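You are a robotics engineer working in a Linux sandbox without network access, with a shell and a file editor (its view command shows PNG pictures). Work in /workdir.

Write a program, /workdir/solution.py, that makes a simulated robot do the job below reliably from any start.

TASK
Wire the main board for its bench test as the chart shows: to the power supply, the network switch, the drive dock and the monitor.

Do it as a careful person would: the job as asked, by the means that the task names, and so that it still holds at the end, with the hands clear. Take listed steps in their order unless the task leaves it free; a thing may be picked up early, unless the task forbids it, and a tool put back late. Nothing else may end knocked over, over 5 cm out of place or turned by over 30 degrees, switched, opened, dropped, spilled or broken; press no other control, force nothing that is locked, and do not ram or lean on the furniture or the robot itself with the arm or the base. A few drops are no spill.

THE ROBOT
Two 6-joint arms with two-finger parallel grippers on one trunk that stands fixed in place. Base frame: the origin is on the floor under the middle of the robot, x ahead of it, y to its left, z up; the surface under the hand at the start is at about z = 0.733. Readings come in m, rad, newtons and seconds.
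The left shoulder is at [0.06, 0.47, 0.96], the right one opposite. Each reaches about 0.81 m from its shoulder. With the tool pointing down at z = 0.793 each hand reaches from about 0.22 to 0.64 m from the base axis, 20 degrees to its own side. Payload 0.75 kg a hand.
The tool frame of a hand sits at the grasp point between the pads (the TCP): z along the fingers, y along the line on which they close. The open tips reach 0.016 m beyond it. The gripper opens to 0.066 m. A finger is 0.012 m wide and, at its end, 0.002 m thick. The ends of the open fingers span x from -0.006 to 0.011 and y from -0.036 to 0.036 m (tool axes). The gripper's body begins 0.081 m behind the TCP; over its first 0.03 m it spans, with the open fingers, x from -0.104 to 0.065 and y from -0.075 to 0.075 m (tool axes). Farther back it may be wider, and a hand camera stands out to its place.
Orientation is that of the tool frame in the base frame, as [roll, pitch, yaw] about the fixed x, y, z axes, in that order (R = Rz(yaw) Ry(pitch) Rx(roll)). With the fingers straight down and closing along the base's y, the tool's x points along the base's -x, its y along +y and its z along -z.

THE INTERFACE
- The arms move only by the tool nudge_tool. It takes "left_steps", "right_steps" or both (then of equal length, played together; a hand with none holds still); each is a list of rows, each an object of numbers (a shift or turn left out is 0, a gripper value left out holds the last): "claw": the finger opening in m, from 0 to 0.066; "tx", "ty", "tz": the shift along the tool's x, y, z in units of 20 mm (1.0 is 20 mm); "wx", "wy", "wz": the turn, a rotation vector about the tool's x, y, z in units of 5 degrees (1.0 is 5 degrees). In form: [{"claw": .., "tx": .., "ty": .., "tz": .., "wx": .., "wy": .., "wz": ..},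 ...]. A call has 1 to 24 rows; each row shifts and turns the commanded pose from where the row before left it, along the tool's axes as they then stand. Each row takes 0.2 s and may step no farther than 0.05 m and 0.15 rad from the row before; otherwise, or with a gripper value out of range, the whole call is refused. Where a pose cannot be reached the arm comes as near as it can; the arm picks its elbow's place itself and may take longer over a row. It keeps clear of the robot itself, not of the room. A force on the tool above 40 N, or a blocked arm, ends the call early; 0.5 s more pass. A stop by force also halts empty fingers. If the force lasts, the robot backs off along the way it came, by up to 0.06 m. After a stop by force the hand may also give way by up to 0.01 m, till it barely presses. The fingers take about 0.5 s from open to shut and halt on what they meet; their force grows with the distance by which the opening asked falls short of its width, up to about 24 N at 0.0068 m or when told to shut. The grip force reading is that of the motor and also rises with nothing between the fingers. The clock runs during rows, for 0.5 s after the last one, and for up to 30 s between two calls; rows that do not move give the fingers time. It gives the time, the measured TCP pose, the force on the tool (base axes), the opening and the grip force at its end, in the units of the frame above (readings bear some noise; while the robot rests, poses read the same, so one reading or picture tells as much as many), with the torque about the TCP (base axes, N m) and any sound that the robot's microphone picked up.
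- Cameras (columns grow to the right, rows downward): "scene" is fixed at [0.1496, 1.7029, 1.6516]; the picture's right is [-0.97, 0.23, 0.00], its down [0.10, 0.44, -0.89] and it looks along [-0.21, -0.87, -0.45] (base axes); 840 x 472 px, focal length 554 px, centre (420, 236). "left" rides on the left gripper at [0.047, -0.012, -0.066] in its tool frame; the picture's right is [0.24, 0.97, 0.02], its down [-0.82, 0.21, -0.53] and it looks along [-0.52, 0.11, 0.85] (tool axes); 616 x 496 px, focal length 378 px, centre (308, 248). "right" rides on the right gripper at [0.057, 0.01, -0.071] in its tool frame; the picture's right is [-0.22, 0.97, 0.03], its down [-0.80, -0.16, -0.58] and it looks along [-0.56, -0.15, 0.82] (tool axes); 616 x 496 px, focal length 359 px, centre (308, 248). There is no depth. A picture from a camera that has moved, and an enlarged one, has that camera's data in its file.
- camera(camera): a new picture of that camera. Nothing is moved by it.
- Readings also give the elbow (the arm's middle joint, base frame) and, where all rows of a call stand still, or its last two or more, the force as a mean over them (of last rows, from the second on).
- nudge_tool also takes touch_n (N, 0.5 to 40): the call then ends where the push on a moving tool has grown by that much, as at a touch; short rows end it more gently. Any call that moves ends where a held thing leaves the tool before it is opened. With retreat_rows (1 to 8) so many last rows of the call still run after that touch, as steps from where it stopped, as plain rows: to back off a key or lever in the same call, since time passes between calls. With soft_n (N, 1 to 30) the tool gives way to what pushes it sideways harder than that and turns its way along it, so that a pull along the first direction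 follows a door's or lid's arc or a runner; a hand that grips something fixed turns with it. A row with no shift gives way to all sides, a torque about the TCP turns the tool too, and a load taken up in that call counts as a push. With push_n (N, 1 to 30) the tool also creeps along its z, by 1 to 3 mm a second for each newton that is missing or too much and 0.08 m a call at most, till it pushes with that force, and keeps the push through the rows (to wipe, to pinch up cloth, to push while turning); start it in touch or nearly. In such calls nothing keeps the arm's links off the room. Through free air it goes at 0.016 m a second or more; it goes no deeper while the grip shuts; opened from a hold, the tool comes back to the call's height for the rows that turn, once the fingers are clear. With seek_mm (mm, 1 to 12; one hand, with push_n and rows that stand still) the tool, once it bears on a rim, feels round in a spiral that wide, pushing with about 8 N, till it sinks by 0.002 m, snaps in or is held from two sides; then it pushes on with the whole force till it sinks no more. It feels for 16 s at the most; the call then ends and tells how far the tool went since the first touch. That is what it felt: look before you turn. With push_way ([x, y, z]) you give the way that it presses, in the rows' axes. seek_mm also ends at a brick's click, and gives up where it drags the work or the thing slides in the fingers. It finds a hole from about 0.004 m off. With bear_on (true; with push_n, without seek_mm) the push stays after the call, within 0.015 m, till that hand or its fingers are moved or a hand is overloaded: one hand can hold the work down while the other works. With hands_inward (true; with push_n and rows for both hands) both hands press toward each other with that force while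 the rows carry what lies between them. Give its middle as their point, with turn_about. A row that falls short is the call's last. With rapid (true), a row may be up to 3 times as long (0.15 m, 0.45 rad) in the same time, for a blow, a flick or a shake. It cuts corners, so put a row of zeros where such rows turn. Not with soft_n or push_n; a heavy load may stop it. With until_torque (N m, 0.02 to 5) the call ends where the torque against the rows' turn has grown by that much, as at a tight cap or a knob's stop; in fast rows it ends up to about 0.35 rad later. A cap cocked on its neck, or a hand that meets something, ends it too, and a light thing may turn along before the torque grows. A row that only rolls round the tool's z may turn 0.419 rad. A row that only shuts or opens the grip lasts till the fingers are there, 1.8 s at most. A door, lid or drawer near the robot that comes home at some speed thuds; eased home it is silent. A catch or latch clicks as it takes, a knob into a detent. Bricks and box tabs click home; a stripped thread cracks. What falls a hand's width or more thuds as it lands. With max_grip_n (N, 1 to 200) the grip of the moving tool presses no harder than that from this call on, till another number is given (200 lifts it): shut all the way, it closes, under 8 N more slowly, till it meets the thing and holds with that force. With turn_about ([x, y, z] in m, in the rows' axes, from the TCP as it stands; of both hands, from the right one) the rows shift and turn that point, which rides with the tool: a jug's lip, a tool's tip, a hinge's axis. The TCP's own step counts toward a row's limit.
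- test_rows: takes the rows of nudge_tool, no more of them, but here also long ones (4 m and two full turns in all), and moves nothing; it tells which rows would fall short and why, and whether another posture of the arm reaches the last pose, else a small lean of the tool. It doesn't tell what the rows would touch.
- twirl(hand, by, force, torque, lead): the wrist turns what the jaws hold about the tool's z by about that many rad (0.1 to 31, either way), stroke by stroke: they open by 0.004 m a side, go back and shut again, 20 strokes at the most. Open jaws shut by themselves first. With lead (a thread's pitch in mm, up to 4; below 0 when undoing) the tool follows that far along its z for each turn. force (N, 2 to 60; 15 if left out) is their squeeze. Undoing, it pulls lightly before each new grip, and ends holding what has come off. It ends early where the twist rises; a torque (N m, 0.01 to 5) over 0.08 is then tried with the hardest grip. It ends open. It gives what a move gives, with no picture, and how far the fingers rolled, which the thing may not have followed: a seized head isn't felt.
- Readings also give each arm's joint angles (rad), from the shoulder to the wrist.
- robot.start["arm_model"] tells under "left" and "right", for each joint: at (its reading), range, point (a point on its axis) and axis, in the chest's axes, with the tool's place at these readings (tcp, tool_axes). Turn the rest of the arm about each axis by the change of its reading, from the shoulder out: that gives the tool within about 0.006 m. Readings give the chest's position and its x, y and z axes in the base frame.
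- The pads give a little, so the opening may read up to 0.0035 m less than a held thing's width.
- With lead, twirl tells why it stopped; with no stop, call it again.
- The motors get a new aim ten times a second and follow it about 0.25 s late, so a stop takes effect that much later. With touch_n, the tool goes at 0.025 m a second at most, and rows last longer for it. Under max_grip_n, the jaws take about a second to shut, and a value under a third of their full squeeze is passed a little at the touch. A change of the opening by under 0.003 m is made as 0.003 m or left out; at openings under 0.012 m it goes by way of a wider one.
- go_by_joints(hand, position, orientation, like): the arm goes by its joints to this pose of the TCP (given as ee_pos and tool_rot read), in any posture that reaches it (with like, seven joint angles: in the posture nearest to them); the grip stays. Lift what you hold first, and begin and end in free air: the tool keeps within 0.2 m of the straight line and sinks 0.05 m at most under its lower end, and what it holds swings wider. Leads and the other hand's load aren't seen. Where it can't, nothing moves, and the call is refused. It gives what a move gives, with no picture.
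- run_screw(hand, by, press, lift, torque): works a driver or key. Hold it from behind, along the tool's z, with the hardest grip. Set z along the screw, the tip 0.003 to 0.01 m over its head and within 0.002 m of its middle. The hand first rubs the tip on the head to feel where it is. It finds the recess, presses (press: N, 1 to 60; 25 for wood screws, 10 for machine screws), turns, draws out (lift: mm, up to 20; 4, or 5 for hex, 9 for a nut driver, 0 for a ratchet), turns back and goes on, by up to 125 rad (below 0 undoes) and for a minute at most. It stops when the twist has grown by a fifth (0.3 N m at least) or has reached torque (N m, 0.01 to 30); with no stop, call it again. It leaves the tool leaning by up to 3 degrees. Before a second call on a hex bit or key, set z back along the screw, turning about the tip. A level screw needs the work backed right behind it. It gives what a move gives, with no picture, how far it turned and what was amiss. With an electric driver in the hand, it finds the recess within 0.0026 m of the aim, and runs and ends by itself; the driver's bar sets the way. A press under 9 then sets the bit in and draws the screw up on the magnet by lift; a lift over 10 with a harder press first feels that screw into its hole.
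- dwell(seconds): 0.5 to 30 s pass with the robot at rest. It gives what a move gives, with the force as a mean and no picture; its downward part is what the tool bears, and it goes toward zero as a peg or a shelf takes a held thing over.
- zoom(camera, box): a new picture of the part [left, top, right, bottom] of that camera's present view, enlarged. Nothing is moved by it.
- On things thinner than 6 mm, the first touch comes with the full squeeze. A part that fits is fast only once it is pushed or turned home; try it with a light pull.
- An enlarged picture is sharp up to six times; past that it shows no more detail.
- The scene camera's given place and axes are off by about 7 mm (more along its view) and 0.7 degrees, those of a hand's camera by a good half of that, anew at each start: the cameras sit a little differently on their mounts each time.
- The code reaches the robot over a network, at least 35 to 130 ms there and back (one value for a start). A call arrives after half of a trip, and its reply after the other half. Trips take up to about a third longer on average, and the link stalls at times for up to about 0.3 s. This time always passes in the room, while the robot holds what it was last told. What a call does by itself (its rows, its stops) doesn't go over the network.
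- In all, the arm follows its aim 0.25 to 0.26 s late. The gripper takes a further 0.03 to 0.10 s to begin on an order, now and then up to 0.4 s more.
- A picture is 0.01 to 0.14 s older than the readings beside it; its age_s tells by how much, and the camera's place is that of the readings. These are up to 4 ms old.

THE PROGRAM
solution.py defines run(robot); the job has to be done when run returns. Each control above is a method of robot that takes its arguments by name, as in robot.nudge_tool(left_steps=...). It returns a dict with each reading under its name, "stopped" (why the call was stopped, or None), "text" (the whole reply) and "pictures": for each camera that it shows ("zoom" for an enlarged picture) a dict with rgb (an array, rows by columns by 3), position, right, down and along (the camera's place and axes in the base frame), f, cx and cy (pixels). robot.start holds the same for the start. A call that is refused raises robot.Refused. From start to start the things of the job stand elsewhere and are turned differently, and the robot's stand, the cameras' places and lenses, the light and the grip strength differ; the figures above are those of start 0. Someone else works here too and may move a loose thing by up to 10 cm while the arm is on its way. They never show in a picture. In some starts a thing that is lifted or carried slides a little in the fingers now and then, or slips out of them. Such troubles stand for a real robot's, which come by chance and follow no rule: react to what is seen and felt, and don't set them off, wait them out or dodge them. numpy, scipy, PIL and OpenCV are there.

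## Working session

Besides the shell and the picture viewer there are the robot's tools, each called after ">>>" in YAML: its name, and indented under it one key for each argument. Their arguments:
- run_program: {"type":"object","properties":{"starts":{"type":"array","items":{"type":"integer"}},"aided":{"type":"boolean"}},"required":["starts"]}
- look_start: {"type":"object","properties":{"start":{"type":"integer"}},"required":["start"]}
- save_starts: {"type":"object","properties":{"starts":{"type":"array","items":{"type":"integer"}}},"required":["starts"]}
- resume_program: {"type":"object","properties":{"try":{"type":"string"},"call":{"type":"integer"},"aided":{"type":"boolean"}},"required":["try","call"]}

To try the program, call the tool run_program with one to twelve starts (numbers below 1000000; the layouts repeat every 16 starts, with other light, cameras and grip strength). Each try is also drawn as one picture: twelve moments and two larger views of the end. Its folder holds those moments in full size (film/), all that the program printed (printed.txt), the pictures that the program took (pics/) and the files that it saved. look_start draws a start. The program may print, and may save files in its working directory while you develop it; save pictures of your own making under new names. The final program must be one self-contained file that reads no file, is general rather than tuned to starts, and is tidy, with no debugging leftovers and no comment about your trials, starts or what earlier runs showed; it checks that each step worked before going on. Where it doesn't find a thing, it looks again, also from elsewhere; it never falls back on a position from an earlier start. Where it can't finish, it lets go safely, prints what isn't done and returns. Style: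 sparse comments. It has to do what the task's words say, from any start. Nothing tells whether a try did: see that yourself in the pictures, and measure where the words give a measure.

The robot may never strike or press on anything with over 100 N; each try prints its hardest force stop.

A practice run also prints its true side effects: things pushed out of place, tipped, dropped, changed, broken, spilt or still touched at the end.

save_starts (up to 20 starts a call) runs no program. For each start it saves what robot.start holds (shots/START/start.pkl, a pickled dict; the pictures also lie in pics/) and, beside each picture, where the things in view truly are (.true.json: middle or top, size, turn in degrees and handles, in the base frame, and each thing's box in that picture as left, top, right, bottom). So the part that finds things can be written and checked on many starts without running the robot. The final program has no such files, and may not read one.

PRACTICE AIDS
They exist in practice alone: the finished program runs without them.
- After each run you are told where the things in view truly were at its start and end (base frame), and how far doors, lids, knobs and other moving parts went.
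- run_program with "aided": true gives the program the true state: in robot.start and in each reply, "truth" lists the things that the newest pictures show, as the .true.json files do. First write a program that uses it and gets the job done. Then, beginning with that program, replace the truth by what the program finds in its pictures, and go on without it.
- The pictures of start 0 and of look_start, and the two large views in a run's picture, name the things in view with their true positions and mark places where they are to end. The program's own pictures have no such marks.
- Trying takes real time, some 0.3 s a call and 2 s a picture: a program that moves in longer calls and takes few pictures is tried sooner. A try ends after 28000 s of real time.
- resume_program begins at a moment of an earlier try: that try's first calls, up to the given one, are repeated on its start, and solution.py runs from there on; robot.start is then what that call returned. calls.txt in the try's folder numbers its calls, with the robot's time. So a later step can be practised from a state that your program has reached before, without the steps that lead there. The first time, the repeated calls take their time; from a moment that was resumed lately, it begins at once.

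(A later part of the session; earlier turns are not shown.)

```bash
cd /workdir && sed -n 420,850p src/50_job.py
```

```text
        plug = arm.pose @ self.held
        if plug[2, 3] < height - 0.01:
            self.travel(arm, raised(plug, height - plug[2, 3]) @ shift(-0.015) @ inv(self.held))
        self.travel(arm, raised(goal, max(0, height - goal[2, 3])) @ inv(self.held))

    def lay_down(self, arm, place):
        arm.move(raised(place, 0.012) @ inv(self.held), step=0.012, free=False)
        arm.settle(place @ inv(self.held), 1.5 * MM, 2)
        self.let_go(arm, 0.028 if self.gap(arm, arm.pose, arm.width + 0.028) > 0.002 else 0.011)

    def let_go(self, arm, play=0.011):
        arm.claw(min(OPEN, arm.width + play))
        self.carrier = None
        clear = raised(arm.pose @ shift(z=-0.012), 0.015)
        arm.move(clear, raised(clear @ shift(z=-0.02), max(0.02, self.table + 0.07 - clear[2, 3])), step=0.01)

    # ------------------------------------------------------------ holding a device

    def plan_hold(self, arm, end, busy):
        """A pose in which this arm presses the device down while the other one works at the poses busy."""
        name, sockets = end.name, sockets_of(end.name)
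        if name == "board":
            spots = [(17, y, 54.5) for colour, y in sockets.items() if colour != end.colour]
            spots += [(48, y, 31) for y in (-108, -56, 0, 56, 108)]
        else:
            spots = [(x, y, PANELS[name].size[2]) for x in (20, 38) for y in (-30, 0, 30)]
        options = []
        for (x, y, z), swing, pitch, roll in itertools.product(spots, (0, 20, -20, -40), (25, 40, 50, 60),
                                                               range(-135, 136, 45)):
            point = apply(self.panels[name], np.array([x, y, z - SOCKET_Z]) * MM * self.scale)
            out = point - arm.kin.shoulder
            R = tool_turn(np.arctan2(out[1], out[0]) + SIDE[arm.hand] * swing * DEG, pitch * DEG)
            R = R @ turn([0, 0, roll * DEG])
            T = frame(R, point - R @ FINGERTIP + abs(5 * MM * R[2, 0]) * UP)
            cost = arm.strain(raised(T, -0.015)) + arm.strain(raised(T, 0.04)) / 2
            options.append((cost + abs(y - sockets[end.colour]) / 40 + pitch / 40 + abs(roll) / 150 + (z < 40), T))
        for cost, T in sorted(options, key=lambda item: item[0]):
            if cost > 12:
                break
            body = arm.body(T, 0)
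            body = body[np.linalg.norm(body - apply(T, FINGERTIP), axis=1) > 0.03]
            if self.clearance(body).min() > 0.004 and all(
                    self.gap_to_other(arm, raised(T, height), 0, pose) > 0.02 for pose in busy for height in (0, 0.03)):
                note("hold", cost, apply(inv(self.panels[name]) @ T, FINGERTIP) / MM, arm.posture(T))  #D
                return T
        return None

    def hold(self, arm, name, T):
        arm.claw(0)
        self.travel(arm, raised(T, 0.03) @ shift(z=-0.06), 0.03)
        self.pressing = Hold(arm, T, levelled(self.panels[name]), 0.0)
        arm.move(raised(T, 0.03))
        arm.settle(raised(T, 0.008), 2 * MM, 2)
        force = 0.0
        for _ in range(14):
            height = arm.pose[2, 3] - T[2, 3] - 0.004
            more = arm.bear(raised(T, height), -force * UP, -UP)
            if more is None or height < -0.016 or force + more > 22:
                break
            force = max(0, force + more)
        note("  pressing", force, more, mmdeg(offset(T, arm.pose)), arm.force)  #D
        self.pressing = self.pressing._replace(pose=raised(T, height), force=force)

    def brace(self, name, pull):
        """Keeps the holding hand on its spot, leaning against the push. False if it cannot stay there."""
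        arm, T, before, force = self.pressing
        panel, tip = levelled(self.panels[name]), apply(T, FINGERTIP)
        drift = (apply(panel @ inv(before), tip) - tip)[:2]
        if norm(drift) > 0.002 or norm(pull) > 1:
            T = shift(*drift) @ T
            self.pressing = Hold(arm, T, panel, force)
            if arm.bear(T, (pull / 21 - UP) * force, -UP) is None:
                return False
            note("  brace", norm(pull), (arm.pose - T)[:3, 3] / MM, arm.force)  #D
        return norm((arm.pose - T)[:2, 3]) < 0.01

    def end_hold(self):
        if self.pressing:
            (arm, T, *_), self.pressing = self.pressing, None
            arm.move(raised(T, 0.03), raised(T, 0.03) @ shift(z=-0.06), step=0.012)
            with suppress(Setback):
                self.rest(arm)

    # ------------------------------------------------------------ plugging in

    def lookouts(self, arm, end):
        """Poses for the held plug, in front of its socket, from which much of the panel is seen; the best first."""
        socket, options, chosen = levelled(self.socket(*end)), [], []
        for back, side, up in itertools.product((40, 55, 70), range(-45, 46, 15), (20, 34, 48, 60)):
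            plug = socket @ shift(-back * MM, side * MM, up * MM)
            y = apply(inv(socket), self.marks_in_sight(arm, end.name, plug))[:, 2, 1] / MM
            worth = min(len(y), 16) + min(y.max(initial=0), 45) / 10 + min(-y.min(initial=0), 45) / 10
            options.append((arm.strain(plug @ inv(self.held)) + abs(side) / 20 + abs(up - 34) / 15 - worth, plug))
        for _, plug in sorted(options, key=lambda item: item[0]):
            if all(apart(plug, other) > 0.025 for other in chosen):
                chosen.append(plug)
        return chosen[:3]

    def approach(self, arm, end):
        """Brings the plug in front of its socket and measures where the device stands now."""
        for goal in self.lookouts(arm, end):
            if apart(goal, arm.pose @ self.held) > 0.06:
                self.carry(arm, goal)
            if apart(goal, arm.pose @ self.held) > 0.008:
                self.tow(arm, [goal @ inv(self.held)])
            note("  lookout", mmdeg(self.seat(arm, end))[:3], len(self.marks_in_sight(arm, end.name, arm.pose @ self.held)))  #D
            view = arm.look()
            self.measure_held(view, end.colour)
            if self.measure_panel(view, end.name):
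                self.tow(arm, [levelled(self.socket(*end)) @ shift(-0.045, 0, 0.02) @ inv(self.held)])
                return
        raise Setback(f"the {end.name} is no longer where it was")

    def seat(self, arm, end):
        """Where the held plug stands against its place at home in the socket."""
        return offset(levelled(self.socket(*end)), arm.pose @ self.held)

    def tip_of(self, end):
        return CHART[end.colour].tip * MM * self.scale

    def line_up(self, arm, end, gaps):
        tip = self.tip_of(end)
        for k in range(14):
            gap = gaps.pop(0) if gaps else 0.004 - 0.0012 * (k % 2)
            start = arm.pose
            if not arm.move(levelled(self.socket(*end)) @ shift(-tip - gap) @ inv(self.held), step=0.007):
                break
            view = self.close_up(arm, end)
            if not self.follow_panel(view, end.name, (arm.pose - start)[:2, 3] * (gap < 0.02 and not k), 1):
                self.measure_panel(view, end.name)
            if gap > 0.01:
                self.measure_held(view, end.colour)
            else:
                now = self.see_held(view, end.colour, SLIDING, True)
                if now is None or apart(now, self.held) > 0.002:
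                    note("  moved in hand", self.quality, now is None or mmdeg(offset(self.held, now)))  #D
                    gaps = [0.011]
            miss = offset(levelled(self.socket(*end)), arm.pose @ self.held @ shift(tip))
            note("  line", self.quality, self.marks, mmdeg(miss))  #D
            lined_up = miss[0] > -0.006 and abs(miss[1:3]).max() < 1.2 * MM and norm(miss[3:]) < 2 * DEG
            if (lined_up and not gaps) or miss[0] > 1.5 * MM:
                return
        raise Setback("the plug could not be lined up")

    def lean(self, arm, end, aim, force, way, wiggle=False):
        """One step with the plug at its socket. Returns the force that was lacking and the plug's new depth."""
        start, depth = arm.pose @ self.held, self.seat(arm, end)[0]
        more = arm.bear(aim @ shift(depth) @ inv(self.held), force, way, [3 * UP, -3 * UP] if wiggle else [])
        view = self.close_up(arm, end)
        along = (arm.pose @ self.held - start)[:2, 3]
        if self.follow_panel(view, end.name, along, 3):
            self.unseen = 0.0
        else:
            self.unseen += norm(along)
            if not self.pressing and depth > -0.005:
                self.panels[end.name] = shift(*along) @ self.panels[end.name]
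        if self.unseen > 0.04:
            raise Setback(f"the {end.name} is out of sight")
        now = self.see_held(view, end.colour, SLIDING, True)
        slip = 0 if now is None else offset(self.held, now)[0]
        note("  %s %.0f" % ("f" if way @ aim[:3, 0] > 0.99 else "pull", force @ way + (more or 0)),  #D
             (aim[:3, :3].T @ arm.force).round().astype(int), self.quality, self.marks,  #D
             mmdeg(self.seat(arm, end))[[0, 1, 2, 4, 5]],  #D
             "dev", mmdeg(offset(self.homes[end.name], self.panels[end.name]))[[0, 1, 5]],  #D
             "slip", slip / MM, "side", force @ aim[:3, 1])  #D
        return more, self.seat(arm, end)[0] + slip * (norm(force) > 14)

    def centring(self, arm, end, across):
        """Builds up the force across the socket that moves a plug stuck in its mouth to the middle."""
        miss = self.seat(arm, end)[1:3]
        return np.clip(0.9 * across - np.sign(miss) * ramp(abs(miss), 0.1 * MM, 0.8 * MM), (-5, -3), (5, 3))

    def enter(self, arm, end):
        """Feels the tip into the socket with a light push. False if it stays on the rim."""
        tip, first = self.tip_of(end), levelled(self.socket(*end))
        force, across, self.unseen = 0.0, np.zeros(2), 0.0
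        for _ in range(11):
            socket = levelled(self.socket(*end))
            x, y, z = self.seat(arm, end)[:3] + (tip, 0, 0)
            if abs(y) > 3 * MM or abs(z) > 3.5 * MM:
                return False
            if x > 2.2 * MM or apart(first, socket) > 0.005:
                break
            if x > -0.8 * MM:
                force, across = force + 1.0, self.centring(arm, end, across)
            aim = socket @ shift(max(0.8 * MM, 0.6 * MM - x))
            if self.lean(arm, end, aim, socket[:3, :3] @ (force, *across), socket[:3, 0])[0] is None:
                break
        x, y = self.seat(arm, end)[:2]
        return x + tip > 1.2 * MM and abs(y) < 1.2 * MM

    def steering(self, name, force):
        """How hard, up to 1, a sliding device's socket has to go left for its back to meet the rail squarely."""
        back, free = offset(self.mat, self.panels[name] @ shift(0.125)), ramp(force, 13, 9)
        outside = np.sign(back[1]) * ramp(abs(back[1]) - self.mat_half, -0.055, -0.025)
        askew = back[5] / DEG + 20 * free * outside
        return np.sign(askew) * ramp(abs(askew) - 5 * free, 3, 10)

    def push_home(self, arm, end):
        """Pushes until the plug snaps in, following the device if it slides. False if it jams in the mouth."""
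        tip, first = self.tip_of(end), levelled(self.socket(*end))
        force, across, step, stuck, snapped, sliding = 2.0, np.zeros(2), 0.0015, 0, False, False
        for _ in range(170):
            if self.pressing and not self.brace(end.name, -np.clip(force - 12, 0, 7) * first[:3, 0]):
                note("  ! hold lost")  #D
                arm.relax()
                self.end_hold()
                force = 6.0
            socket, start = levelled(self.socket(*end)), arm.pose @ self.held
            self.trails[end.name].append(levelled(self.panels[end.name]))
            sliding |= apart(first, socket) > 0.004 and not self.pressing and end.name != "board"
            steer = self.steering(end.name, force) if sliding and not snapped else 0
            aim = socket @ upright((step * (1 - 0.9 * abs(steer)), 0.004 * steer, 0), -0.033 * steer)
            push = socket[:3, :3] @ (force, across[0] + max(3, 0.25 * force) * steer, across[1])
            more, depth = self.lean(arm, end, aim, push, socket[:3, 0], stuck > 0.5 and force > 7 and not snapped)
            if snapped or (depth > -0.8 * MM and force > 24):
                return True
            snapped = "snap" in arm.reply["text"] + arm.other.reply["text"]
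            if more is None or force + more > 38 or self.gap(arm, arm.pose, arm.width, end.name) < -0.004:
                break
            if depth + tip < MOUTH + MM and abs(self.seat(arm, end)[1]) > 2.5 * MM or depth + tip < MOUTH and force > 22:
                return False
            progress = apart(start, arm.pose @ self.held)
            stuck = ramp(progress, 1.2 * MM, 0.4 * MM)
            force = max(1.5, force + 0.8 * more + 1.6 * stuck)
            across = self.centring(arm, end, across) if stuck > 0.5 and depth + tip < MOUTH + MM else across / 2
            step = min(1.5 * progress + 0.5 * MM, 5 * MM)
        if not snapped and depth < -1.1 * MM:
            raise Setback("the plug did not go home")
        return True

    def astray(self, name, panel):
        """How far a device is from where it stood; 1 is out of place."""
        d = offset(self.homes[name] @ shift(0.065), panel @ shift(0.065))
        return max(norm(d[:2]) / 0.05, abs(d[5]) / (30 * DEG))

    def worst_reach(self, end):
        """The cost of the hardest socket still free on this end's device, should it slide a little farther."""
        grips = [(arm, shift(0.008), pitch * DEG) for arm in self.arms for pitch in (20, 30, 40)]
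        return max((min(self.best_spin(arm, other, T @ self.grip_on(other.colour, pitch))[0] for arm, T, pitch in grips)
                    for other in set(ENDS) - self.plugged - {end} if other.name == end.name), default=0)

    def draw_back(self, arm, end):
        """Brings a device that has slid too far back along its trail, by a light pull. False if the plug came loose."""
        name, trail, force, stuck = end.name, self.trails[end.name], 0.0, 0
        to_socket = inv(self.panels[name]) @ self.socket(*end)
        for _ in range(110 * (self.astray(name, self.panels[name]) > 0.8 or self.worst_reach(end) > 6)):
            panel = levelled(self.panels[name])
            while len(trail) > 1 and (norm(offset(panel @ to_socket, trail[-1] @ to_socket)[:2]) < 0.015
                                      or self.astray(name, trail[-1]) > self.astray(name, panel)):
                trail.pop()
            d = offset(panel @ to_socket, trail[-1] @ to_socket) * (1, 1, 0, 0, 0, 1)
            if norm(d[:3]) < 0.005 or (self.astray(name, panel) < 0.6 and self.worst_reach(end) < 3):
                break
            way = panel[:3, :3] @ d[:3] / norm(d[:3])
            step = np.clip(d * 0.004 / norm(d[:3]), -0.035, 0.035)
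            more, depth = self.lean(arm, end, moved(panel @ to_socket, step), force * way, way)
            if "pop" in arm.reply["text"] or depth < -3 * MM:
                return False
            stuck += force == 15 and apart(panel @ to_socket, self.socket(*end)) < 0.7 * MM
            if more is None or stuck > 2:
                break
            force = np.clip(force + 0.8 * more, 0, 15)
        return True

    def plug_in(self, arm, end):
        started = self.ajar.pop(end, None) is not None
        if not started:
            self.held = self.held @ spin(-self.best_spin(arm, end, inv(self.held))[1])
            self.approach(arm, end)
        busy = [self.socket(*end) @ shift(x) @ inv(self.held) for x in (-0.035, 0.008)] + [arm.pose]
        hold = self.plan_hold(arm.other, end, busy)
        if hold is not None:
            self.hold(arm.other, end.name, hold)
        for k in range(5):
            if k or not started:
                self.line_up(arm, end, [0.011] if k else [0.025, 0.011])
                started = self.enter(arm, end)
            if started and self.push_home(arm, end):
                break
            arm.relax()
        else:
            raise Setback("the plug met the rim of its socket")
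        arm.relax()
        self.end_hold()
        if not self.draw_back(arm, end) and not self.push_home(arm, end):
            raise Setback("the plug came out again")
        self.plugged.add(end)
        self.loose.pop(end, None)
        arm.relax()
        self.let_go(arm)

    # ------------------------------------------------------------ the order of work

    def put_away(self, end):
        """After a setback: leaves the held plug in its socket or lays it down, and clears both hands."""
        if arm := self.carrier:
            arm.relax()
            self.end_hold()
            plug, seat = arm.pose @ self.held, self.seat(arm, end)
            if seat[0] + self.tip_of(end) > MOUTH and norm(seat[1:3]) < 3 * MM:
                self.ajar[end] = shift(seat[0])
                self.let_go(arm)
            elif arm.width > 0.004 and plug[2, 3] > self.table + 0.02:
                if self.clearance(plug[:3, 3]) < 0.025:
                    arm.move(plug @ shift(-0.03) @ inv(self.held), step=0.005, free=False)
                    plug = arm.pose @ self.held
                self.held = unspun(self.held)
                places = [self.lying(end.colour, apply(plug, (-back, side, 0)), heading_of(plug))
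                          for back in (0, 0.03, 0.06) for side in (0, 0.025, -0.025, 0.05, -0.05)]
                before = self.loose.get(end, plug)
                plug = min(places, key=lambda T: self.crowding(end, T, self.plugged) + 40 * apart(T, plug)
                           + 30 * apart(T, before) + min(arm.strain(T @ inv(self.held)), 20))
                arm.move(raised(plug, 0.06) @ inv(self.held), step=0.012, free=False)
                self.lay_down(arm, plug)
            else:
                self.let_go(arm)
            self.loose[end] = self.lying(end.colour, plug[:3, 3], heading_of(plug))
        self.end_hold()
        for arm in self.arms:
            if arm.pose[2, 3] < self.table + 0.07:
                arm.move(raised(arm.pose, self.table + 0.09 - arm.pose[2, 3]), step=0.012)

    def attempt(self, end):
        blockers = [other for other, T in self.loose.items() if other != end and other not in self.ajar
                    and self.shifted[other] < 3 and self.in_the_way(end, T) > 0.4]
        clearing = bool(blockers) and end not in self.ajar
        end = blockers[0] if clearing else end
        (self.shifted if clearing else self.tries)[end] += 1
        note("=====", "clear" if clearing else "", *end)  #D
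        try:
            for arm in self.arms:
                self.rest(arm)
            if self.tries[end] > 1 and not clearing and self.inspect(end):
                return
            if end in self.ajar:
                plug = levelled(self.socket(*end)) @ self.ajar[end]
                grasp, place = self.choose(end, self.plans_to_plug(end, plug))
                self.hover(grasp, plug)
                self.measure_panel(grasp.arm.look(), end.name)
                self.close_on(grasp, end.colour, levelled(self.socket(*end)) @ self.ajar[end])
                arm = grasp.arm
                self.measure_held(self.close_up(arm, end), end.colour)
            else:
                arm, place = self.pick(end, self.plans_to_clear if clearing else self.plans_to_plug)
            if place is None:
                self.plug_in(arm, end)
            else:
                self.carry(arm, place)
                self.lay_down(arm, place)
                self.loose[end] = place
                self.shifted[end] += not clearing
        except (Setback, self.refused):
            note("SETBACK", traceback.format_exc().splitlines()[-1].split(": ", 1)[-1])  #D
            self.put_away(end)

    def inspect(self, end):
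        """Looks where the device stands and what is in its socket. True if the plug is home."""
        arm = self.nearer_arm(self.socket(*end)[:3, 3])
        for swing in (0, 15, -15):
            socket = self.socket(*end)
            view = self.overlook(arm, apply(socket, (-0.01, 0, 0)), heading_of(socket) + swing * DEG, 12 * DEG, 0.2)
            if self.measure_panel(view, end.name):
                break
            self.find_panel(arm, end.name)
        else:
            raise Setback(f"the {end.name} was not seen")
        socket = levelled(self.socket(*end))
        view = arm.look(around(socket, (-55, 5), (-20, 20), (0,)))

        def best_fit(guesses, slack, rear_only):
            T, quality = max((fit_plug(view, end.colour, self.in_view(view, socket @ guess), slack, rear_only=rear_only)
                              for guess in guesses), key=lambda fit: fit[1])
            note("inspect", *end, quality, mmdeg(offset(socket, self.in_room(view, T))))  #D
            return inv(socket) @ self.in_room(view, T) if quality > 0.45 else None

        self.plugged.discard(end)
        self.ajar.pop(end, None)
        straight = best_fit([shift(x) for x in (0, -0.005, -0.01)], (3, 1, 0.05, 0.1, 0.05, 2), True)
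        if straight is not None and straight[0, 3] > -2 * MM:
            self.plugged.add(end)
            self.loose.pop(end, None)
            return True
        drooping = [frame(turn([0, -droop, swing])) @ shift(x) for x in (-0.004, -0.008) for droop in (0, 0.15, 0.3)
                    for swing in (0, 0.15, -0.15)]
        for T in (straight, best_fit(drooping, (3, 1, 1, 2, 4, 5), False)):
            if T is not None:
                self.ajar[end] = T
        return False

    def work(self):
        if not self.survey():
            raise Setback("not found: " + ", ".join(sorted(set(PANELS) - set(self.panels))))
        self.find_mat()
        self.homes = dict(self.panels)
        self.trails = {name: [T @ shift(-0.025), T] for name, T in self.panels.items()}
        for colour in CHART:
            self.allot(colour, self.loose_plugs(self.views, colour)[0])
        for limit in (5, 7, 9):
            while end := self.next_end(limit):
                self.attempt(end)
            for end in sorted(self.plugged | set(self.ajar), key=lambda end: self.socket(*end)[1, 3]):
                try:
                    self.inspect(end)
                except Setback as setback:
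                    print(f"Not checked: the {end.colour} plug at the {end.name}, because {setback}.")
            if len(self.plugged) == len(ENDS):
                break


def run(robot):
    job = Job(robot)
    try:
        job.work()
    except (Setback, robot.Refused) as trouble:
        print("Stopped:", trouble)
    for arm in job.arms:
        with suppress(Setback, robot.Refused):
            job.rest(arm)
    for end in ENDS:
        if end not in job.plugged:
            print(f"Not done: the {end.colour} lead is not plugged into the {end.name}.")
    note("PLUGGED", len(job.plugged), dict(job.tries).values())  #D
```

```bash
cd /workdir && cat src/10_panel.py src/40_bench.py
```

```text
# ---------------------------------------------------------------- pictures

class View:
    def __init__(self, picture):
        self.rgb = np.asarray(picture["rgb"], np.float32)
        self.f = picture["f"]
        self.K = np.array([[self.f, 0, picture["cx"] - 0.5], [0, self.f, picture["cy"] - 0.5], [0, 0, 1]])
        axes = np.array([picture["right"], picture["down"], picture["along"]], float).T
        self.pose = frame(Rotation.from_matrix(axes).as_matrix(), picture["position"])
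        self.grey = self.rgb.min(axis=2)
        self.arm, self.q, self.opening, self.plugs = None, None, OPEN, {}

    def project(self, T, points):
        c = apply(T, points)
        return c[..., :2] / np.maximum(c[..., 2:], 1e-3) * self.f + self.K[:2, 2]

    def inside(self, uv, margin=0):
        return np.all((uv >= margin) & (uv <= np.array(self.grey.shape[::-1]) - 1 - margin), axis=-1)

    def jacobian(self, T, points):
        """Pixel motion of the points per shift and turn of T in its own axes."""
        c = apply(T, points)
        by_point = np.zeros((len(c), 2, 3))
        by_point[:, 0, 0] = by_point[:, 1, 1] = self.f / c[:, 2]
        by_point[:, :, 2] = -self.f * c[:, :2] / c[:, 2:] ** 2
        by_shift = by_point @ T[:3, :3]
        return np.concatenate([by_shift, np.cross(points[:, None], by_shift)], axis=2)

    def face_on(self, T, corner, size, step):
        """The plane x = 0 of T as seen from the front; corner is the y, z of its first pixel."""
        H = self.K @ np.c_[-T[:3, 1] * step, -T[:3, 2] * step, apply(T, (0, *corner))]
        shrink = step * self.f / max(T[2, 3], 0.03)
        grey = cv2.GaussianBlur(self.grey, (0, 0), 0.4 * shrink) if shrink > 1.2 else self.grey
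        return cv2.warpPerspective(grey, H, size, flags=cv2.INTER_LINEAR | cv2.WARP_INVERSE_MAP,
                                   borderMode=cv2.BORDER_REPLICATE)


def robust_step(J, error, spread, T, prior, slack):
    """One Gauss-Newton step on pixel errors, pulled toward a prior pose that has this slack in mm and degrees."""
    w = 1 / (1 + (error / (2.5 * spread)) ** 2) ** 2 / spread ** 2
    stiff = 1 / (np.repeat([MM, DEG], 3) * slack) ** 2
    normal = (J.T * w) @ J + np.diag(stiff)
    return moved(T, np.linalg.solve(normal, (J.T * w) @ error + stiff * offset(T, prior)))


def blur(image, sigma):
    return cv2.GaussianBlur(image, (0, 0), sigma)


def vertex(a, b, c):
    return np.clip(0.5 * (a - c) / (a - 2 * b + c - 1e-9), -1, 1)


# ---------------------------------------------------------------- panels

def sockets_of(name):
    return {c: lead.board_y if name == "board" else 0 for c, lead in CHART.items()
            if name in ("board", lead.device)}


@functools.cache
def panel_image(name, step):
    """Drawing of a panel at step mm a pixel, the y, z of its first pixel, and its marks."""
    (_, width, height), words = PANELS[name]
    y0, z0 = width / 2 - 2, height - SOCKET_Z - 2
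    y, z = np.meshgrid(np.arange(y0, -y0 - 0.1, -0.25), np.arange(z0, 1.9 - SOCKET_Z, -0.25))
    ground = {"supply": 1.0, "switch": 0.15}.get(name, 0.03)
    image = np.full(y.shape, ground, np.float32)
    lettering = cv2.imdecode(np.frombuffer(base64.b64decode(LETTERING), np.uint8), cv2.IMREAD_GRAYSCALE) > 0
    column = sum(8 * w + 1 for n in list(PANELS)[:list(PANELS).index(name)] for _, _, w in PANELS[n].words)
    marks = []
    for wy, wz, w in words:
        r, c = round(4 * (z0 - wz - 6)), round(4 * (y0 - wy - w))
        image[r:r + 49, c:c + 8 * w + 1][lettering[:, column:column + 8 * w + 1]] = name != "supply"
        column += 8 * w + 1
        marks += [(v, wz, 5, 6) for v in np.linspace(wy - w + 5, wy + w - 5, round((w - 5) / 2.5) + 1)]
    for colour, sy in sockets_of(name).items():
        w, h = np.divide(CHART[colour].hole, 2)
        d = np.hypot(y - sy, z) - w if colour == "red" else np.maximum(abs(y - sy) - w, abs(z) - h)
        if name == "board":
            image[(abs(y - sy) < 13) & (abs(z) < 10.5)] = 0.6
        for edge, value in ((0.6, 0.75), (0, 0.0)):
            image += np.clip(0.5 + 4 * (edge - d), 0, 1) * (value - image)
        marks.append((sy, 0, w + 2.5, h + 2.5))
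    if name == "supply":
        image[(abs(y) < 40.7) & (z > 38) & (z < 76)] = 0.1
    pick = round(step * 4)
    return blur(image, 0.9 * pick)[::pick, ::pick].copy(), (y0, z0), marks


def match_marks(view, name, T, step, reach):
    image, (y0, z0), marks = panel_image(name, step)
    r = round(reach / step)
    size = (image.shape[1] + 2 * r, image.shape[0] + 2 * r)
    seen = blur(view.face_on(T, ((y0 + r * step) * MM, (z0 + r * step) * MM), size, step * MM), 0.8)
    coarse = T[2, 3] / view.f / (step * MM)
    image = blur(image, 0.7 * coarse) if coarse > 0.7 else image
    points, found = [], []
    for y, z, w, h in marks:
        if not view.inside(view.project(T, np.array([(0, y - w, z - h), (0, y + w, z + h)]) * MM)).all():
            continue
        c0, c1, r0, r1 = (round(v / step) for v in (y0 - y - w, y0 - y + w, z0 - z - h, z0 - z + h))
        score = cv2.matchTemplate(seen[r0:r1 + 2 * r + 1, c0:c1 + 2 * r + 1], image[r0:r1 + 1, c0:c1 + 1],
                                  cv2.TM_CCOEFF_NORMED)
        _, best, _, (c, k) = cv2.minMaxLoc(score)
        if best > 0.75 and 0 < c < 2 * r and 0 < k < 2 * r:
            dy, dz = c - r + vertex(*score[k, c - 1:c + 2]), k - r + vertex(*score[k - 1:k + 2, c])
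            points.append((0.27 if z else 0, y, z))
            found.append((0, y - dy * step, z - dz * step))
    return np.reshape(points, (-1, 3)) * MM, np.reshape(found, (-1, 3)) * MM


def fit_panel(view, name, guess, reach=8, slack=(50, 50, 50, 10, 10, 10), least=6):
    """Pose of a panel in the camera (nominal scale) with its matched points and pixels, or None."""
    if guess[2, 3] < 0.04:
        return None
    T = guess
    fine = 0.25 if T[2, 3] / view.f < 0.45 * MM else 0.5
    for step, span in ((0.5, reach), (0.5, 3), (fine, 1.5)):
        points, found = match_marks(view, name, T, step, span)
        if len(points) < min(least, 5):
            return None
        d = found - points
        allowed = 0.8 * MM + 0.08 * np.linalg.norm(points - points[:, None], axis=2)
        agree = np.linalg.norm(d - d[:, None], axis=2) < allowed
        keep = agree[agree.sum(axis=1).argmax()]
        points, pixels = points[keep], view.project(T, found[keep])
        for spread in np.array([4, 2, 1, 0.5, 0.25, 0.12]) * MM * view.f / T[2, 3]:
            error = (pixels - view.project(T, points)).ravel()
            T = robust_step(view.jacobian(T, points).reshape(-1, 6), error, max(spread * 0.6, 0.25), T, guess, slack)
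    good = np.linalg.norm(pixels - view.project(T, points), axis=1) < max(0.7, 0.25 * MM * view.f / T[2, 3])
    return (T, points[good], pixels[good]) if good.sum() >= least else None


def search_panel(view, name, table_z, headings):
    """Finds a panel anywhere in a picture, standing on the table about one of these headings."""
    step = 1.25
    image, (y0, z0), marks = panel_image(name, step)
    pattern = image - blur(image, 3)
    camera = view.pose[:3, 3]
    drop = (camera[2] - table_z) / MM - SOCKET_Z
    hits = []
    for heading in headings:
        for distance in 130 * 1.07 ** np.arange(20):
            T = inv(view.pose) @ upright(camera, heading) @ shift(distance * MM, 0, -drop * MM)
            wide, tall = 0.75 * distance, 20 + 0.11 * (distance + drop ** 2 / distance)
            size = (image.shape[1] + round(2 * wide / step), image.shape[0] + round(2 * tall / step))
            seen = view.face_on(T, ((y0 + wide) * MM, (z0 + tall) * MM), size, step * MM)
            seen = blur(np.sqrt(seen), 0.8)
            seen -= blur(seen, 3)
            seen[::2, ::2] += 0.3
            _, best, _, (c, r) = cv2.minMaxLoc(cv2.matchTemplate(seen, pattern, cv2.TM_CCOEFF_NORMED))
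            hits.append((best, T @ shift(0, (wide - c * step) * MM, (tall - r * step) * MM)))
    hits.sort(key=lambda hit: -hit[0])
    for _, T in hits[:8]:
        fit = fit_panel(view, name, T)
        fit = fit and fit_panel(view, name, fit[0])
        if fit and len(fit[1]) >= 0.55 * len(marks) and np.ptp(fit[1][:, 2]) > 0.02:
            return fit
    return None


# ---------------------------------------------------------------- what stands and lies on the bench

# Viewpoints of the left hand, mirrored for the right: x, y, z, heading, pitch.
SURVEY = [(0.38, 0.46, 0.93, -42, 22), (0.33, 0.36, 0.93, -7, 10), (0.29, 0.24, 0.92, -7, 34),
          (0.33, 0.20, 0.93, -7, 8), (0.37, 0.16, 0.92, 40, 28), (0.33, 0.05, 0.93, -7, 8),
          (0.36, 0.10, 0.90, -40, 28), (0.30, 0.02, 0.90, -7, 36)]
REST = (0.30, 0.42, 0.99, 0, 0)
Sighting = namedtuple("Sighting", "view name pose weight")


def viewpoint(arm, x, y, z, heading, pitch):
    side = SIDE[arm.hand]
    return frame(tool_turn(side * heading * DEG, pitch * DEG), (x, side * y, z))


class Bench:
    def __init__(self, robot):
        self.arms = [Arm(robot, hand) for hand in SIDE]
        self.arms[0].other, self.arms[1].other = self.arms[::-1]
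        self.table, self.scale = 0.733, 1.0
        self.panels, self.tips, self.views, self.sightings = {}, {}, [], []
        self.mat = self.mat_half = None
        self.plugged = set()

    def in_view(self, view, T):
        return scaled(inv(view.pose) @ T, 1 / self.scale)

    def in_room(self, view, T):
        return view.pose @ scaled(T, self.scale)

    def standing(self, T):
        return upright((*T[:2, 3], self.table + SOCKET_Z * MM * self.scale), heading_of(T))

    def socket(self, name, colour):
        return self.panels[name] @ shift(y=sockets_of(name)[colour] * MM * self.scale)

    def faces(self, view, name):
        T = self.in_view(view, self.panels[name])
        return view.inside(view.project(T, (0, 0, 0))) and T[:3, 0] @ T[:3, 3] > 0.5 * norm(T[:3, 3])

    def find_panels(self, views):
        views = sorted(views, key=lambda view: -view.pose[2, 2])
        for swing in (0, 20, -20, 40, -40):
            for view in views:
                for name in set(PANELS) - set(self.panels):
                    ahead = np.arctan2(view.pose[1, 2], view.pose[0, 2])
                    fit = search_panel(view, name, self.table, [ahead + swing * DEG])
                    if fit:
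                        self.panels[name] = self.standing(self.in_room(view, fit[0]))

    def sight_panels(self):
        known = {(s.view, s.name) for s in self.sightings}
        for view, (name, panel) in itertools.product(self.views, self.panels.items()):
            if (view, name) not in known and self.faces(view, name):
                if fit := search_panel(view, name, self.table, [heading_of(panel)]):
                    J = view.jacobian(*fit[:2]).reshape(-1, 6)
                    scatter = np.diag([0.0004 + 0.002 * fit[0][2, 3]] * 3 + [0.003] * 3) ** 2
                    weight = np.linalg.inv(np.linalg.cholesky(0.25 ** 2 * np.linalg.inv(J.T @ J) + scatter))
                    self.sightings.append(Sighting(view, name, fit[0], weight))

    def find_fingers(self, arm, views):
        bright = np.percentile([view.rgb.max(axis=2) for view in views], 80, axis=0).astype(np.float32)
        T, quality = fit_fingers(arm.lens, bright, inv(arm.given_mount), OPEN)
        if quality > 0.6:
            self.tips[arm] = apply(T, FINGERTIP)

    def calibrate(self):
        """Fits the arms' errors, the table's height, the scale and the panels' places to all sightings."""
        names = list(self.panels)
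        usual = np.r_[[0.02] * 3, [0.04] * 3, 0.02, [0.005] * 3, [0.007] * 3]

        def misfit(x):
            self.arms[0].errors, self.arms[1].errors = x[:26].reshape(2, 13) * usual
            self.table, self.scale = x[26:28]
            for name, (px, py, heading) in zip(names, x[28:].reshape(-1, 3)):
                self.panels[name] = self.standing(upright((px, py, 0), heading))
            for view in self.views:
                view.pose = view.arm.true_pose(view.q) @ view.arm.mount
            seen = [s.weight @ offset(s.pose, self.in_view(s.view, self.panels[s.name])) for s in self.sightings]
            seen = [e / (1 + (norm(e) / 5) ** 2) ** 0.4 for e in seen]
            tips = [(apply(arm.mount, tip) - FINGERTIP) / (0.3 * MM) for arm, tip in self.tips.items()]
            return np.concatenate([x[:26], [(self.scale - 1) / 0.1], *tips, *seen])

        places = [(*T[:2, 3], heading_of(T)) for T in self.panels.values()]
        misfit(least_squares(misfit, np.r_[np.zeros(26), self.table, self.scale, np.ravel(places)],
                             x_scale="jac", max_nfev=60, ftol=1e-5).x)

    def survey(self):
        """Looks over the bench, again from elsewhere if a device is missed or none is seen by both hands."""
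        for arm in self.arms:
            arm.jump(viewpoint(arm, *REST))
        for change in ((0, 0, 0, 0, 0), (-0.04, 0.1, 0, 12, 0), (-0.02, 0.05, 0.02, -15, 5)):
            views = []
            for arm in self.arms:
                for spot in SURVEY:
                    arm.move(viewpoint(arm, *np.add(spot, change)), step=0.03)
                    views.append(arm.look())
                self.find_fingers(arm, views[-len(SURVEY):])
                arm.move(viewpoint(arm, *REST), step=0.03)
            self.views += views
            self.find_panels(views)
            for _ in range(2 * bool(self.panels)):
                self.sight_panels()
                self.calibrate()
                self.find_panels(views)
            note("survey", self.table / MM, self.scale * 100, Counter(s.view.arm.hand[0] + s.name for s in self.sightings).most_common(), len(self.tips))  #D
            note({name: xyh(T) for name, T in self.panels.items()})  #D
            if len(self.panels) == len(PANELS) < len({(s.view.arm, s.name) for s in self.sightings}):
                break
        return len(self.panels) == len(PANELS)

    def find_mat(self):
        """Finds the mat, along whose back the rail runs, by the bare wood at its sides."""
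        x, y = np.arange(0.3, 0.5, 0.004)[:, None], np.arange(-0.7, 0.7, 0.002)
        spots = np.dstack(np.broadcast_arrays(x, y, self.table))
        wood, seen = 0, 1e-3
        for view in self.views:
            uv = view.project(inv(view.pose), spots)
            rgb = (sample(view.rgb, uv) + 12) / (self.mat_colour(view) + 12)
            lit = view.inside(uv) & (rgb.max(axis=2) > 0.6)
            wood, seen = wood + lit * ramp(rgb[..., 0] / rgb[..., 2], 1.6, 2.4), seen + lit
        outer = [apply(self.panels[name], (0.065, 0, 0)) for name in ("supply", "monitor")]
        options = []
        for slope in np.arange(-0.3, 0.3, 0.01):
            profile = np.mean([np.interp(y + slope * at, y, row) for at, row in zip(x, wood / seen)], axis=0)
            rise = np.convolve(profile, [1] * 6 + [0] + [-1] * 6, "same")
            edges = [side * rise * (abs(y + slope * p[0] - p[1] - 0.05 * side) < 0.09) for side, p in zip((1, -1), outer)]
            options.append((sum(map(max, edges)), np.arctan(slope), *y[np.argmax(edges, axis=1)]))
        _, heading, left, right = max(options)
        self.mat, self.mat_half = upright((0, (left + right) / 2, 0), heading), (left - right) / 2 * np.cos(heading)
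        note("mat", _, xyh(self.mat), self.mat_half / MM)  #D

    def at_rail(self, name):
        """About where a device comes to stand if it is pushed back against the rail."""
        backs = {other: apply(inv(self.mat) @ T, np.outer((1, -1), (0, 0.5, 0)) * size + (size[0], 0, 0))
                 for other, T in self.panels.items() for size in [np.array(PANELS[other].size) * MM * self.scale]}
        rail = max(corners[:, 0].max() for corners in backs.values()) + 0.008
        return self.mat @ shift(rail - 130 * MM * self.scale, backs[name][:, 1].mean(), self.panels[name][2, 3])

    def clearance(self, points, without=None):
        """Distance of each point from the nearest device or plugged-in plug; below 0 inside it."""
        gaps = []
        for name in set(self.panels) - {without}:
            x, y, z = np.moveaxis(apply(inv(self.panels[name]), points) / (MM * self.scale), -1, 0)
            boxes = [(*box, 0) for box in SOLIDS[name]]
            boxes += [(-48, 0, middle, CHART[colour].body[1] / 2, SOCKET_Z + 7, SOCKET_Z - 7)
                      for colour, middle in sockets_of(name).items() if (name, colour) in self.plugged]
            for front, back, middle, half, top, bottom in boxes:
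                d = np.stack([np.maximum(front - x, x - back), abs(y - middle) - half,
                              np.maximum(z + SOCKET_Z - top, bottom - SOCKET_Z - z)])
                gaps.append(np.linalg.norm(np.maximum(d, 0), axis=0) + np.minimum(d.max(axis=0), 0))
        return np.min(gaps, axis=0) * MM * self.scale

    def in_sight(self, view, points):
        rays = points + np.linspace(0, 0.8, 25)[:, None, None] * (view.pose[:3, 3] - points)
        return self.clearance(rays).min(axis=0, initial=1) > 0

    def mat_colour(self, view):
        spots = np.vstack([apply(panel, [(x, y, 0) for x in np.arange(-0.25, 0, 0.012)
                                         for y in np.linspace(-0.5, 0.5, 12) * PANELS[name].size[1] * MM])
                           for name, panel in self.panels.items()])
        spots[:, 2] = self.table
        uv = view.project(inv(view.pose), spots)
        uv = uv[view.inside(uv) & self.in_sight(view, spots)].astype(int)
        rgb = view.rgb[uv[:, 1], uv[:, 0]] if len(uv) > 30 else view.rgb[:200:4, ::4].reshape(-1, 3)
        return np.median(rgb[rgb.max(axis=1) >= 0.6 * np.percentile(rgb.max(axis=1), 75)], axis=0)

    def loose_plugs(self, views, colour):
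        """The plugs of a colour that lie on the table in these views, the surest first, and doubtful ones."""
        def allowed(points):
            x, y, _ = apply(inv(self.mat), points * s).T
            return (x < back) & (abs(y) < self.mat_half + 0.08) & self.in_sight(view, points * s)

        s, seen = self.scale, []
        back = max(offset(self.mat, panel)[0] for panel in self.panels.values()) + 0.06
        for view in views:
            if colour not in view.plugs:
                mask = colour_masks(view, self.mat_colour(view))[colour]
                view.plugs[colour] = lying_plugs(view, scaled(view.pose, 1 / s), self.table / s, colour, mask, allowed,
                                                 tilted=view not in self.views)
            seen += [(max(quality - 0.45, 0.01), scaled(T, s)) for T, quality in view.plugs[colour]]
        plugs = []
        for weight, T in sorted(seen, key=lambda item: -item[0]):
            same = [plug for plug in plugs if norm(middle_of(plug[1]) - middle_of(T)) < 0.013]
            if not same:
                plugs.append([weight, T])
            elif T[:3, 0] @ same[0][1][:3, 0] > 0.9:
                same[0][0] += weight
        note(colour, [("%.2f" % w, xyh(T)) for w, T in plugs])  #D
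        plugs.sort(key=lambda item: -item[0])
        return [T for weight, T in plugs if weight > 0.12], [T for weight, T in plugs if weight <= 0.12]
```

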